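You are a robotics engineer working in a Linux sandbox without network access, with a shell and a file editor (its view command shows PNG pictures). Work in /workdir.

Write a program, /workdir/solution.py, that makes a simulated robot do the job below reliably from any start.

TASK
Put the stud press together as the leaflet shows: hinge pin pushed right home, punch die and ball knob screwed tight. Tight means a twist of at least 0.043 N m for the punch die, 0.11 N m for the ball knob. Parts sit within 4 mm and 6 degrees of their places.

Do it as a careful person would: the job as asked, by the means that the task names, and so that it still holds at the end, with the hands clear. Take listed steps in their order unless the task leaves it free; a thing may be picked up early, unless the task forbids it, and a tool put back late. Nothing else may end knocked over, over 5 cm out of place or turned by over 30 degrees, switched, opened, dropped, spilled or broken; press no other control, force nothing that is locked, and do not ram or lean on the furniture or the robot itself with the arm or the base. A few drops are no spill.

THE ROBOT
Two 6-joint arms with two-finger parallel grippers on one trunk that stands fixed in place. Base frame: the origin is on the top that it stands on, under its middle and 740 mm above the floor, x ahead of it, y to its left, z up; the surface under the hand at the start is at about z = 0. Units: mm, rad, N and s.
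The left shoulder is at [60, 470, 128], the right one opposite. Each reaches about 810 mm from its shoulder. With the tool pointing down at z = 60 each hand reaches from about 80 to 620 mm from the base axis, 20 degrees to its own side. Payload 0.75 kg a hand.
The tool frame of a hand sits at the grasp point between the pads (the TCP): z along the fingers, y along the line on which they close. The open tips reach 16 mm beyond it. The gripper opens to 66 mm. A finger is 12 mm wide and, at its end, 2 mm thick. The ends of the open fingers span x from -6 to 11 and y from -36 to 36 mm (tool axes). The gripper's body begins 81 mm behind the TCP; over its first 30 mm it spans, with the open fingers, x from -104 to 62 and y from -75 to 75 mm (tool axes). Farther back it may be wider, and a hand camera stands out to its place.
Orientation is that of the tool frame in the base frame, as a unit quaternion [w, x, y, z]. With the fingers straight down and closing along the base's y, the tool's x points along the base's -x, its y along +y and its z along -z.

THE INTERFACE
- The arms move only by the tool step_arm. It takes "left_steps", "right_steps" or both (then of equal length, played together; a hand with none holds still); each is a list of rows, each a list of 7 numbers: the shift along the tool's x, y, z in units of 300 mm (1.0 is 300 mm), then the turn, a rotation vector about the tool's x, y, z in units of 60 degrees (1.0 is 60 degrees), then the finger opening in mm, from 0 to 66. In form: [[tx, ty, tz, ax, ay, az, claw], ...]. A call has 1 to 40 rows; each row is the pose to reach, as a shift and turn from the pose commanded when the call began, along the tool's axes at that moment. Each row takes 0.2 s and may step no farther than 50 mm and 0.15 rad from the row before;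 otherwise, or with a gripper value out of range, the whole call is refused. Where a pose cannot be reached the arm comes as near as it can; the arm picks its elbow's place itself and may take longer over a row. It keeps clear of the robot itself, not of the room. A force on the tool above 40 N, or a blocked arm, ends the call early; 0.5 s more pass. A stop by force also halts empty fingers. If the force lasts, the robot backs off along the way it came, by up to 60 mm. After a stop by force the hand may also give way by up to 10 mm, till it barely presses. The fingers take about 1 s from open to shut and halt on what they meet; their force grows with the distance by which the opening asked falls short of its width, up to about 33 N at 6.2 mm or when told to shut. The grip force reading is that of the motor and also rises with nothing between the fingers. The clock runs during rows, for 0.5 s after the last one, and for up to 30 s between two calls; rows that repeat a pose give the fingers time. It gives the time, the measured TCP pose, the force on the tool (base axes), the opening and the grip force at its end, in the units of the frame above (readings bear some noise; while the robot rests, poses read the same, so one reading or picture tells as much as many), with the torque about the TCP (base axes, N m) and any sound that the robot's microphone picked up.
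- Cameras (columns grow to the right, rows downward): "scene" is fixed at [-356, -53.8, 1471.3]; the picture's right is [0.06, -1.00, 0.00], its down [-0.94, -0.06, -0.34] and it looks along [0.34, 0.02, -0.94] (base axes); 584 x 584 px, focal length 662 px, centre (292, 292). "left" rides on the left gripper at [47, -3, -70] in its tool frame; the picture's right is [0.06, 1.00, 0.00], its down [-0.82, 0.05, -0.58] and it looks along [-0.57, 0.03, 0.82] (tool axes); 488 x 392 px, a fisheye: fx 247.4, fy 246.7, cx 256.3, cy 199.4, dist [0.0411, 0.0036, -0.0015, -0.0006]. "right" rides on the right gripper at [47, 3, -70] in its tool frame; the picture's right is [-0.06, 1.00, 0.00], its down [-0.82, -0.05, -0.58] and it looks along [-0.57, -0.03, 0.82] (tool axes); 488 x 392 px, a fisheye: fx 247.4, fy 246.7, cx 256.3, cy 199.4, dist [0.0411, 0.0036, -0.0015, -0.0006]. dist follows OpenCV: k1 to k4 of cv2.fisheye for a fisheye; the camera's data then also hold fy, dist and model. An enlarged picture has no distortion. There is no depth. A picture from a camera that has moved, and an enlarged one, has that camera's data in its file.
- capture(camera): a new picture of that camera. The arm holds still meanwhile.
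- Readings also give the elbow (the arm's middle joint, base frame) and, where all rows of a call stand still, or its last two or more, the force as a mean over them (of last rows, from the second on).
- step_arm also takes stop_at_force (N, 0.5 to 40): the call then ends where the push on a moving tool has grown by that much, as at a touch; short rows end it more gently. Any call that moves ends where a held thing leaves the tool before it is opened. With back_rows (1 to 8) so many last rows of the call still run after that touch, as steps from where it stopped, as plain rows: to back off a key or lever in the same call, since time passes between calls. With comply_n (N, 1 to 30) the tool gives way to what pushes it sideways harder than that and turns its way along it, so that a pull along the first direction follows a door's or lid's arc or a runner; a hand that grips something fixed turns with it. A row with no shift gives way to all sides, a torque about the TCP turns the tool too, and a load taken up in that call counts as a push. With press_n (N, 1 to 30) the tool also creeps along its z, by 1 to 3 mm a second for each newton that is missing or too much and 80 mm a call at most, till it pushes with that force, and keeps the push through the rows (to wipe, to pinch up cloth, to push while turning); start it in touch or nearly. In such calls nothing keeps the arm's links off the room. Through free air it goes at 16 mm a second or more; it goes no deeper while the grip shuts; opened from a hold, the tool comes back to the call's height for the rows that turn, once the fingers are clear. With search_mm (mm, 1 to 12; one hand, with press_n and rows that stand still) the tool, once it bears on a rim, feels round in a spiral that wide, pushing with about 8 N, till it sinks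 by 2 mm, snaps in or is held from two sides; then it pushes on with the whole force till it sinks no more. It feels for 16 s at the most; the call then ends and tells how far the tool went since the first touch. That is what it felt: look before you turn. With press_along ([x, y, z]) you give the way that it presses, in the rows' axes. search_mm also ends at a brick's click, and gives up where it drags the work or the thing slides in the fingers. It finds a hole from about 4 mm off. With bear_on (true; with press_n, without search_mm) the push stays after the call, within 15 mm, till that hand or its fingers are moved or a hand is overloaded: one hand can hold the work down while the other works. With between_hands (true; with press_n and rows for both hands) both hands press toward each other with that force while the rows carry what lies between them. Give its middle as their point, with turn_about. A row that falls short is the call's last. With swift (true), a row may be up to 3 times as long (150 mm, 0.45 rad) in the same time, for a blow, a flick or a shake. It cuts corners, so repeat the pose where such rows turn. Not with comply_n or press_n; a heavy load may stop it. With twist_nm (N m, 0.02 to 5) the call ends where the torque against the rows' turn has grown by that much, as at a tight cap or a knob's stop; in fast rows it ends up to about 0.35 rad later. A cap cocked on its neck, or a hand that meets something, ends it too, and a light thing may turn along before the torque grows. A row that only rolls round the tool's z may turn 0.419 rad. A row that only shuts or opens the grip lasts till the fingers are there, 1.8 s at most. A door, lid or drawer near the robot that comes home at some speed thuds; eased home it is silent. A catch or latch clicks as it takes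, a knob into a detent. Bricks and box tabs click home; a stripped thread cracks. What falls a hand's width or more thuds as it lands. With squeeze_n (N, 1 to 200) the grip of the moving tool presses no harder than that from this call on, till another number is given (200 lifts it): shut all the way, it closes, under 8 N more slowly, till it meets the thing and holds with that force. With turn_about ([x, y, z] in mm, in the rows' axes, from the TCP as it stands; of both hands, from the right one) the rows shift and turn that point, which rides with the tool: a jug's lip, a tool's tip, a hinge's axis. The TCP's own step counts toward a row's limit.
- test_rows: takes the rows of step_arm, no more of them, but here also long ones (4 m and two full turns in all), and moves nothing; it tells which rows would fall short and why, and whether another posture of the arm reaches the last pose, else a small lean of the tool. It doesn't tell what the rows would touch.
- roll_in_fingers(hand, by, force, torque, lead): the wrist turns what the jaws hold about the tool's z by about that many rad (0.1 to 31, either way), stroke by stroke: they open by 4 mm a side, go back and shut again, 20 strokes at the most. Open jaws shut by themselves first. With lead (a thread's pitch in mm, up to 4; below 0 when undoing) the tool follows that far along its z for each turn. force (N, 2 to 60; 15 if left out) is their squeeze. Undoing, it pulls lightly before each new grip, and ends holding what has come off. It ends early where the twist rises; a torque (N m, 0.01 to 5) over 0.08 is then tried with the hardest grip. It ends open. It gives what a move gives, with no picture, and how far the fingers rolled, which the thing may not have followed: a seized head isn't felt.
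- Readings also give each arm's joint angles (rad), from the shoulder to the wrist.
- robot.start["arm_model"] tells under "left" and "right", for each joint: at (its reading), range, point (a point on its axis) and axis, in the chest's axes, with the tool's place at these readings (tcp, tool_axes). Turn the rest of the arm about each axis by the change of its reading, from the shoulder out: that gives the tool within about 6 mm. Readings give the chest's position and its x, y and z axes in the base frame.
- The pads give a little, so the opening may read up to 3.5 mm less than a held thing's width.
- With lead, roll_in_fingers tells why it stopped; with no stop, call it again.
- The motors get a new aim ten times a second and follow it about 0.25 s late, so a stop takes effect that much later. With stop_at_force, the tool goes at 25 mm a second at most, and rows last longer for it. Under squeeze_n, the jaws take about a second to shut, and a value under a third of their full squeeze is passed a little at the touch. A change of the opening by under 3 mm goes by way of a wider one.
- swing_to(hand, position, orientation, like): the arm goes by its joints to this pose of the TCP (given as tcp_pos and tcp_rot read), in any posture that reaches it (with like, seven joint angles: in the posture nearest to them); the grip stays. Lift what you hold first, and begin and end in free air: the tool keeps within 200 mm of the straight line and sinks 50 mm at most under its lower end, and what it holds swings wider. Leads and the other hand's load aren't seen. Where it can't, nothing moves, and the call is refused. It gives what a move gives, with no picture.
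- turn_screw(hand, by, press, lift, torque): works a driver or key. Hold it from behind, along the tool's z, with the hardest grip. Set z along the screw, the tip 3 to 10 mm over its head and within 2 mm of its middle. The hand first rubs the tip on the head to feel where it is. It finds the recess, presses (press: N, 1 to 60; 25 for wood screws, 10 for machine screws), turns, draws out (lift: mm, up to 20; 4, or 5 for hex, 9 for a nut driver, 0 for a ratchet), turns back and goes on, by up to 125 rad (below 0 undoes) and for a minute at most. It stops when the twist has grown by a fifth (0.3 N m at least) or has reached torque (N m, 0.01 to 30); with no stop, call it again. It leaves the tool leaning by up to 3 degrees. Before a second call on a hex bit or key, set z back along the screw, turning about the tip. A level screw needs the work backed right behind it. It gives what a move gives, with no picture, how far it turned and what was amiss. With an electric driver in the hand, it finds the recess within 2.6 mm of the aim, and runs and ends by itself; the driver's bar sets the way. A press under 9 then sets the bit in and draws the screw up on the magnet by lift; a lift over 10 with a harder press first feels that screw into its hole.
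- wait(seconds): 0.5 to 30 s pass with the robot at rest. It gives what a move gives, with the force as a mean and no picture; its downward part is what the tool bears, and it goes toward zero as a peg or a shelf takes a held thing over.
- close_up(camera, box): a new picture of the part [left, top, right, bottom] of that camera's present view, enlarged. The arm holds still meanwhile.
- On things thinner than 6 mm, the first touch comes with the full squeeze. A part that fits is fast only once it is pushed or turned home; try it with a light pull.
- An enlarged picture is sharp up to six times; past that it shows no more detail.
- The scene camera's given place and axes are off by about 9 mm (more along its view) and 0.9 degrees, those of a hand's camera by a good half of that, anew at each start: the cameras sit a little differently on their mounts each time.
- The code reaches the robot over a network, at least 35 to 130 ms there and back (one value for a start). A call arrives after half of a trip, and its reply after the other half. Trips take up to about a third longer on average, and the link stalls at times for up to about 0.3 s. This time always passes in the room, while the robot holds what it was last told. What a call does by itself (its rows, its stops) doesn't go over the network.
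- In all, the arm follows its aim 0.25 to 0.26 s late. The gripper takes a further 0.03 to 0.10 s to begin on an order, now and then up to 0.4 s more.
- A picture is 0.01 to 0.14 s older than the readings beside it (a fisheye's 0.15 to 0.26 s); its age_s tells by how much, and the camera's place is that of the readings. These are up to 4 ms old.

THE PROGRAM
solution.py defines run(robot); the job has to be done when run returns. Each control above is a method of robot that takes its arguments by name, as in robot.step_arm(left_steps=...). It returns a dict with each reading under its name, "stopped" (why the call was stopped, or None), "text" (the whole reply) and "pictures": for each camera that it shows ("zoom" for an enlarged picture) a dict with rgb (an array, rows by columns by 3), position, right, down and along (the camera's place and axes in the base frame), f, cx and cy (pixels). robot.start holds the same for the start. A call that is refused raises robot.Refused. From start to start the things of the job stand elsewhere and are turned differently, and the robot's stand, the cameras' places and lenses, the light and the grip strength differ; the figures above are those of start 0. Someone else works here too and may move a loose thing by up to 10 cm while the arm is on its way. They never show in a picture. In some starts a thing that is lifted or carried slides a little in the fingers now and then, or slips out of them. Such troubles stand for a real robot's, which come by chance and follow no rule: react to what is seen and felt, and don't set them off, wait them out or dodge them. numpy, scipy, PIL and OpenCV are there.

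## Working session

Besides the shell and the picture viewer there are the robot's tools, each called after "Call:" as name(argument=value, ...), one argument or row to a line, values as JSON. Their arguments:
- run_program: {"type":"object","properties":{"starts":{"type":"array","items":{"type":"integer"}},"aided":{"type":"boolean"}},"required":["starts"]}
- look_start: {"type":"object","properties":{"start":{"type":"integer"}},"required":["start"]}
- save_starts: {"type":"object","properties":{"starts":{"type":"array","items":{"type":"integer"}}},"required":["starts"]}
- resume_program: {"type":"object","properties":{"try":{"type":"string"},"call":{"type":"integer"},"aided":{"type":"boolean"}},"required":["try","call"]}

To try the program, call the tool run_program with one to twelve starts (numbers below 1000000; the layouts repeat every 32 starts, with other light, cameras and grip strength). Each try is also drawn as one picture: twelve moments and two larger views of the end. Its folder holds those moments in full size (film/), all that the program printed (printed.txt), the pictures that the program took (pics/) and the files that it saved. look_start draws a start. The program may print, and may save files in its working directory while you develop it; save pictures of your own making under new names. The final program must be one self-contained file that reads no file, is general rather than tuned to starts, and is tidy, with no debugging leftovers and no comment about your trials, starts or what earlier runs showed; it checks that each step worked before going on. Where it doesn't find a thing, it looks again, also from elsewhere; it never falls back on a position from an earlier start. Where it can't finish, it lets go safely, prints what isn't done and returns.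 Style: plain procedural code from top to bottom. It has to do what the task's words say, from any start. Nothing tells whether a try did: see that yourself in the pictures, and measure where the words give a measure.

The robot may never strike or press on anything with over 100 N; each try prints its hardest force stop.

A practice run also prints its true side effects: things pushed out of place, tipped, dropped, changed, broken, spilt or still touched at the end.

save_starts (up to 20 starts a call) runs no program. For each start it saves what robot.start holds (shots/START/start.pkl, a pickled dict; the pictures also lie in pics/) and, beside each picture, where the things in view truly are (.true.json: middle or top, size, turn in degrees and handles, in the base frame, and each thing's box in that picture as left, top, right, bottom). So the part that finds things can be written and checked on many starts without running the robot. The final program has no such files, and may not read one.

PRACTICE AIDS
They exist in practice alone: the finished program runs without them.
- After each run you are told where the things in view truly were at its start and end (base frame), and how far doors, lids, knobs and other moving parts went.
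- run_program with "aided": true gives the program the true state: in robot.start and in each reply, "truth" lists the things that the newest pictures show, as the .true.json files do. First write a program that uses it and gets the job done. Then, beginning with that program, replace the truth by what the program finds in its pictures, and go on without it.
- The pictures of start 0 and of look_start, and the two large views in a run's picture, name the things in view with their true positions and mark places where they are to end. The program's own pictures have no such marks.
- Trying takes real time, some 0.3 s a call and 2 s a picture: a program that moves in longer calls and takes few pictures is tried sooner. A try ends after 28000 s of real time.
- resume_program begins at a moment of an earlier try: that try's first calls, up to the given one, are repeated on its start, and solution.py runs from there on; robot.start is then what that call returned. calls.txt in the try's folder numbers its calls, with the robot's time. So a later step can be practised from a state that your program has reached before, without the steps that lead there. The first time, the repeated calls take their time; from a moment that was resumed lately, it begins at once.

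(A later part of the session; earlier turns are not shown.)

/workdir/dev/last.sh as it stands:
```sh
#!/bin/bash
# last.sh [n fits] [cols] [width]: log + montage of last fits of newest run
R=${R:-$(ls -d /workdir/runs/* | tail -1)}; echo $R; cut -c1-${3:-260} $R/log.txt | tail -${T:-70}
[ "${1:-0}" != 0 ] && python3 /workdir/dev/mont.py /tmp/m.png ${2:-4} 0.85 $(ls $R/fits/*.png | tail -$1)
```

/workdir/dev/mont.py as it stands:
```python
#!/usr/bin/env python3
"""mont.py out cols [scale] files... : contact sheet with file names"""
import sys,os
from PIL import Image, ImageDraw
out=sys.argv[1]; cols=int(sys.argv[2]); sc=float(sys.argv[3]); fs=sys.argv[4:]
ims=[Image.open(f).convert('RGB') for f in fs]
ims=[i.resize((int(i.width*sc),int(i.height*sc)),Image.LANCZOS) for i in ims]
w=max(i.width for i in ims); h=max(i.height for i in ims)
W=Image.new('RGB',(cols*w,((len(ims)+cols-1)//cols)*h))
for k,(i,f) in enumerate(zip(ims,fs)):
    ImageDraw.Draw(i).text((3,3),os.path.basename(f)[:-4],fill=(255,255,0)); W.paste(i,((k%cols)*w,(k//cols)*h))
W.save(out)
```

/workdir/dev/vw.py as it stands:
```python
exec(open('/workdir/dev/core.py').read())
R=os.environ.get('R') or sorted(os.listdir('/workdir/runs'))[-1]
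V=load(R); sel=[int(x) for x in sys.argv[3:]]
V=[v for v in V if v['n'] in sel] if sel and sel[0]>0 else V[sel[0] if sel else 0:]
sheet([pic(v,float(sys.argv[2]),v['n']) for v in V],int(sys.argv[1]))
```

```bash
cd /workdir && T=100 dev/last.sh 12 4 220 ; cat $(ls -d runs/* | tail -1)/settle.txt
```

```text
/workdir/runs/041_start12
[566 946s]      fit pin [564, 566] 0.76 moved [-1.2  0.3 -3.4  1.6  3.5  1.2]
[566 946s] look_closely ('pin', np.True_)
[566 946s] True
[566 946s] 6 13.84
[566 946s] 13.84 [[-0.11 -0.5   0.86 -5.16]
 [ 0.06 -0.87 -0.5   2.98]
 [ 0.99  0.    0.12 47.27]
 [ 0.    0.    0.    1.  ]]
[568 952s]      fit pin [568] 0.8 moved [ 0.6 -0.7 -0.   0.  -0.2 -0.1]
[575 960s] took l tcp(frame) [-133.8   69.8   27.2] lag [ 0.2 -0.3 -0.1 -0.  -0.  -0. ] F [ 7.6 -1.5 -0.4] T [-0.05 -0.09  0.  ] gap 14.5 20.9
[577 962s]    TRUE frame [195.0, 31.0, 105.0] -50.0 0 [('pin', [-128.6, 87.6, 40.0], -75.0, 78)]
[582 975s]      fit frame [582] 0.73 moved [ 2.3  0.4  0.4 -0.1 -0.1  0.1]
[582 975s]      fit lever [582] 0.52 moved [-4.4 -4.9 -1.3 -0.6  0.9  1.9]
[582 975s]      fit lever [582] 0.86 moved [-6.4  5.9 -6.  -0.4  0.8  1. ]
[582 975s] 0.86
[582 975s] gauged eye [-9.8  1.1  0.2] rot [-0.   0.6  0.9] lag [ 1.1 -1.6 -5.5] F [ 1.7 -0.5  0.6] gap 18.2
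[587 981s] settled eye [ 0.3  1.  -1. ] rot [-0.1 -0.3  0.2] lag [-0.4 -1.   0.6] F [-3.1  1.5 -7.8] gap 18.2
[588 981s]      fit frame [588] 0.63 moved [ 2.1  0.1  0.1 -0.1 -0.1  0. ]
[588 981s]      fit lever [588] 0.89 moved [-0.7 -1.3  0.2 -0.3  0.3  0.7]
[588 981s] 0.89
[588 981s] gauged eye [ 0.9 -0.3 -0.8] rot [-0.6 -0.4  0.9] lag [-0.4 -1.   0.6] F [-3.1  1.5 -7.8] gap 18.2
[593 987s] settled eye [ 0.2  0.2 -0.3] rot [ 0.1 -0.2 -0.1] lag [-0.1  0.3 -0.1] F [ 4.4 -2.6  0.9] gap 18.2
[594 987s]      fit frame [594] 0.66 moved [ 2.   0.2  0.2 -0.1 -0.1  0. ]
[594 987s]      fit lever [594] 0.92 moved [-0.8 -0.8 -0.4 -0.3  0.2  0.5]
[594 987s] 0.92
[594 987s] gauged eye [ 0.3 -0.9 -0.7] rot [-0.2 -0.3  0.4] lag [-0.1  0.3 -0.1] F [ 4.4 -2.6  0.9] gap 18.2
[599 992s] settled eye [-0.5  0.3 -0.3] rot [-0.1  0.2 -0.1] lag [0.3 0.  0.5] F [ 4.8 -3.6 -2. ] gap 18.2
[600 997s] brought tip [-0.1 55.1 -0.4] axis [-0.  -0.2] lag [ 0.1 -0.1  0.6] F [ 5.5 -1.5 -0.6] gap 14.9
[601 997s]    TRUE frame [195.0, 31.0, 105.0] -50.0 0 [('pin', [-51.4, 58.2, 195.0], 128.0, 92), ('lever', [39.6, -1.3, 230.0], 40.0, 60)]
[602 998s] CHECKPOINT pinline call 602 real 100
[603 998s]      fit frame [603] 0.86 moved [0.1 0.8 0.7 0.2 0.1 0.1]
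[603 998s]      fit pin [603] 0.79 moved [ 0.5 -1.1 -0.8 -0.5  0.6 -0.3]
[603 998s]      fit pin [603] 0.78 moved [ 0.4 -1.1 -0.8 -0.5  0.6 -0.4]
[603 998s] 0.79
[603 998s] gauged tip [ 0.8 44.2 -0.8] axis [ 0.2 -0.7] lag [ 0.5 -0.5  0. ] F [-5.7  4.1 -3.1] gap 14.9
[604 1000s] hover tip [ 0.5 42.5  0.3] axis [ 0.1 -0.2] lag [-0.5 -0.5 -0.1] F [-6.   3.9 -4.5] gap 14.9
[605 1002s] TRY tip [ 0.6 36.3  0.5] axis [-0.5  0.4] lag [-0.2 -5.2 -0.8] F [-7.5  6.6 -3. ] gap 14.9
[606 1002s]    TRUE frame [195.0, 31.0, 105.0] -50.0 0 [('pin', [-52.7, 39.6, 197.0], 130.0, 91), ('lever', [38.9, -0.6, 230.0], 40.0, 60)]
[608 1004s]      fit frame [608] 0.86 moved [0.3 1.3 0.8 0.2 0.  0.1]
[608 1004s]      fit pin [608] 0.79 moved [-0.  -0.7 -0.7  0.4 -0.5  0.2]
[608 1004s]      fit pin [608] 0.8 moved [ 1.5 -3.2 -7.8  4.7 -5.9  3.2]
[608 1004s] 0.79
[608 1004s] gauged tip [-0.1 37.9 -0.8] axis [0.1 0.3] lag [0.3 5.6 0.3] F [ 6.4 -4.5  2.5] gap 14.9
[613 1010s] hover tip [ 2.  43.6  0.2] axis [-0.2  0.4] lag [-1.3 -1.6 -0.8] F [-4.4  1.3 -2.8] gap 14.9
[614 1012s] TRY tip [ 0.4 33.   0.1] axis [-0.4  0.2] lag [-0.1 -2.  -0.3] F [-6.7  2.8 -3.2] gap 14.9
[615 1012s]    TRUE frame [195.0, 31.0, 105.0] -50.0 0 [('pin', [-53.2, 37.4, 197.0], 129.0, 92), ('lever', [38.9, -0.6, 230.0], 40.0, 60)]
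[617 1013s] gap 25 tip [ 0.4 28.1  0.4] axis [-0.2  0.2] lag [-0.2 -3.  -0.6] F [-6.4  4.9 -2.8] gap 14.9
[618 1013s]    TRUE frame [195.0, 31.0, 105.0] -50.0 0 [('pin', [-53.5, 32.5, 198.0], 129.0, 92), ('lever', [38.9, -0.6, 230.0], 40.0, 60)]
[618 1013s]  r tcp(frame) [ 50.4  -6.6 214.7] lag [ 0.9 -1.9 -0.3 -0.1 -0.3  0.1] F [ 2.1 -1.5 -1.4] T [ 0.01 -0.01  0.07] gap 18.2 20.9
[619 1015s] gap 19 tip [ 1.1 27.2 -0.1] axis [-0.7  0.5] lag [-0.5 -8.1 -0.4] F [-7.9  7.  -2.3] gap 14.9
[620 1015s]    TRUE frame [195.0, 31.0, 105.0] -50.0 0 [('pin', [-52.7, 31.8, 197.0], 129.0, 92), ('lever', [38.9, -0.6, 230.0], 40.0, 60)]
[620 1015s]  r tcp(frame) [ 50.6  -6.5 214.5] lag [ 0.7 -1.7 -0.2 -0.  -0.3  0.2] F [ 2.1 -2.4 -2.5] T [-0.04 -0.06  0.12] gap 18.2 21.3
[621 1017s] gap 13 tip [ 1.6 26.  -1. ] axis [-1.2  0.8] lag [ -0.6 -12.8   0.3] F [-8.8  9.  -3.1] gap 14.9
[622 1017s]    TRUE frame [195.0, 31.0, 105.0] -50.0 0 [('pin', [-52.6, 30.4, 197.0], 128.0, 93), ('lever', [38.9, -0.6, 230.0], 40.0, 60)]
[622 1017s]  r tcp(frame) [ 50.9  -6.5 214.3] lag [ 0.5 -1.5 -0.  -0.  -0.4  0.2] F [ 2.4 -1.6 -2.1] T [-0.03 -0.07  0.15] gap 18.2 20.9
[623 1017s] CHECKPOINT pinin call 623 real 138
567 l 2.5 2 0 True 1.0 1.0 [0.9 0.9 0.9 0.9 0.9 0.9]
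569 l 1.2 3 3 False 1.5 1.3 [0.9  0.9  0.9  1.08 0.9  1.03]
573 l 1.0 3 1 True 1.2 0.5 [0.9  0.9  0.9  1.08 0.87 1.03]
582 r 0.6 5 5 False 9.8 1.4 [1.19 1.1  1.15 1.4  1.16 0.91]
588 r 0.6 5 5 True 1.2 0.4 [1.23 1.13 1.16 1.05 1.39 0.86]
594 r 0.6 5 5 False 1.2 0.6 [1.23 1.13 1.16 0.92 1.4  1.09]
601 l 1 4 1 True 11.1 0.7 [0.9  0.93 0.94 1.08 0.79 1.03]
603 l 0.5 5 1 True 1.4 0.4 [0.9  0.93 0.94 1.12 0.82 1.08]
608 l 0.5 5 5 False 2.2 1.2 [0.9  0.91 0.97 1.11 0.95 1.18]
```

View /tmp/m.png

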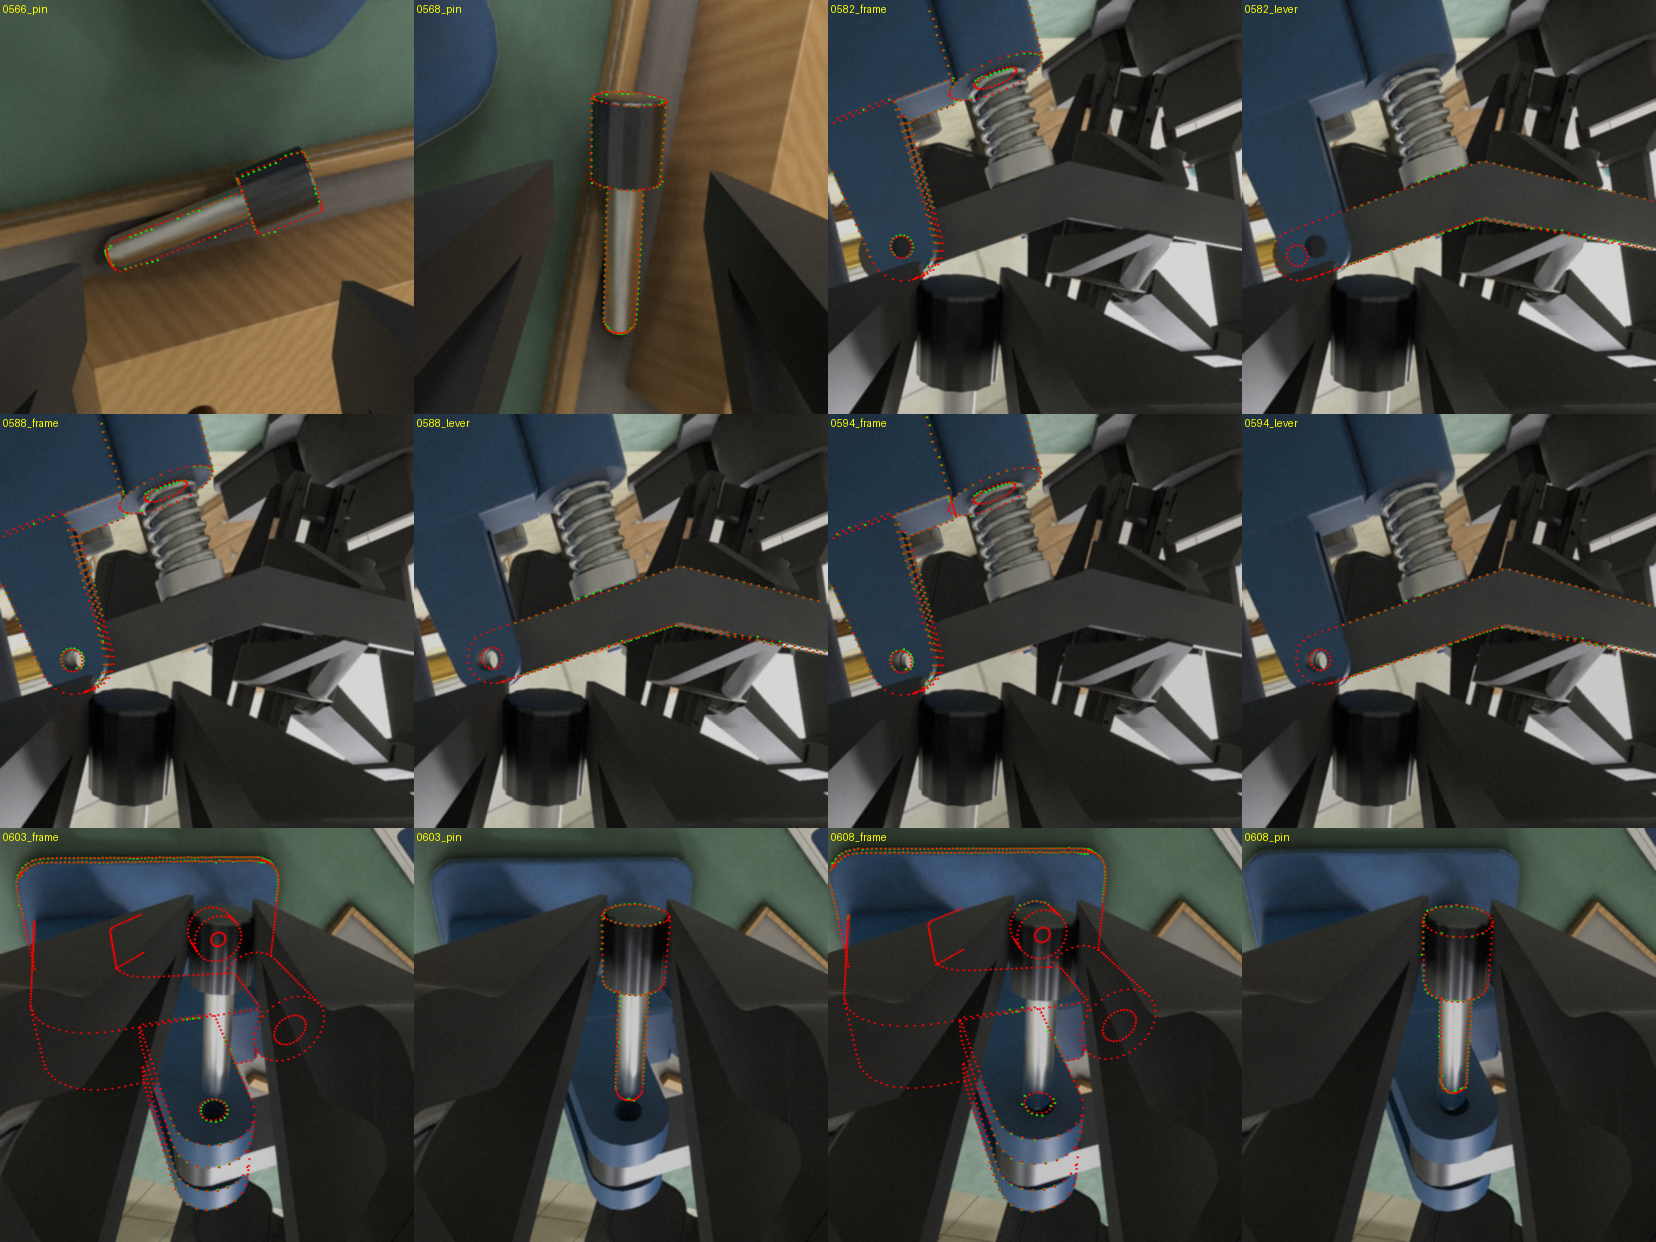

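```bash
cd /workdir
python3 dev/vw.py 2 1.5 -2
```

```text
(no output)
```

View /tmp/m.png

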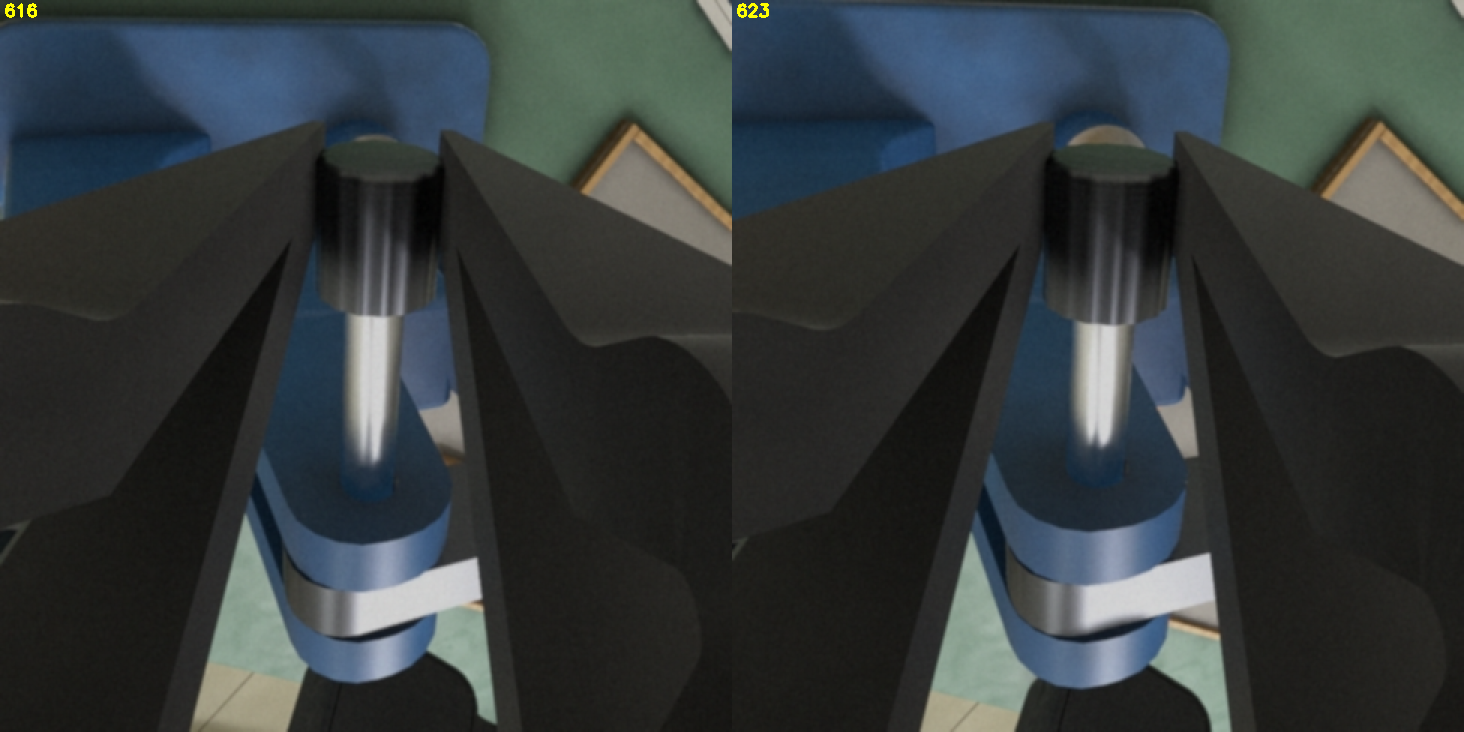

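```bash
cd /workdir && ls && wc -l src/*.py dev/*.py
```

```text
dev
pics
runs
shots
solution.py
src
start0
   110 src/a_math.py
   105 src/b_arm.py
   160 src/c_shape.py
   198 src/d_image.py
   152 src/e_things.py
   242 src/f_motion.py
   245 src/g_sight.py
   252 src/h_search.py
   142 src/i_hold.py
   108 src/j_frame.py
     4 dev/build.py
    30 dev/core.py
    33 dev/dimfit.py
     5 dev/ed.py
    26 dev/exp1.py
    22 dev/exp10.py
    22 dev/exp11.py
    23 dev/exp12.py
    26 dev/exp13.py
    19 dev/exp14.py
    27 dev/exp15.py
    22 dev/exp16.py
    28 dev/exp17.py
    30 dev/exp18.py
    36 dev/exp19.py
    21 dev/exp2.py
    20 dev/exp3.py
    18 dev/exp4.py
    19 dev/exp5.py
     7 dev/exp6.py
    11 dev/exp7.py
    15 dev/exp8.py
    12 dev/exp9.py
    41 dev/fit1.py
    38 dev/fit2.py
    49 dev/fr.py
     7 dev/fr2.py
    29 dev/fr3.py
    43 dev/framefit.py
   114 dev/harness.py
    54 dev/leaf.py
    98 dev/lib0.py
    12 dev/mont.py
    18 dev/mv.py
    10 dev/plot.py
    18 dev/reach.py
    31 dev/rect0.py
    32 dev/sag.py
    14 dev/t1.py
    12 dev/t2.py
    11 dev/t3.py
    12 dev/t4.py
    10 dev/t5.py
    29 dev/tools.py
    20 dev/vis0.py
     5 dev/vw.py
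  2897 total
```

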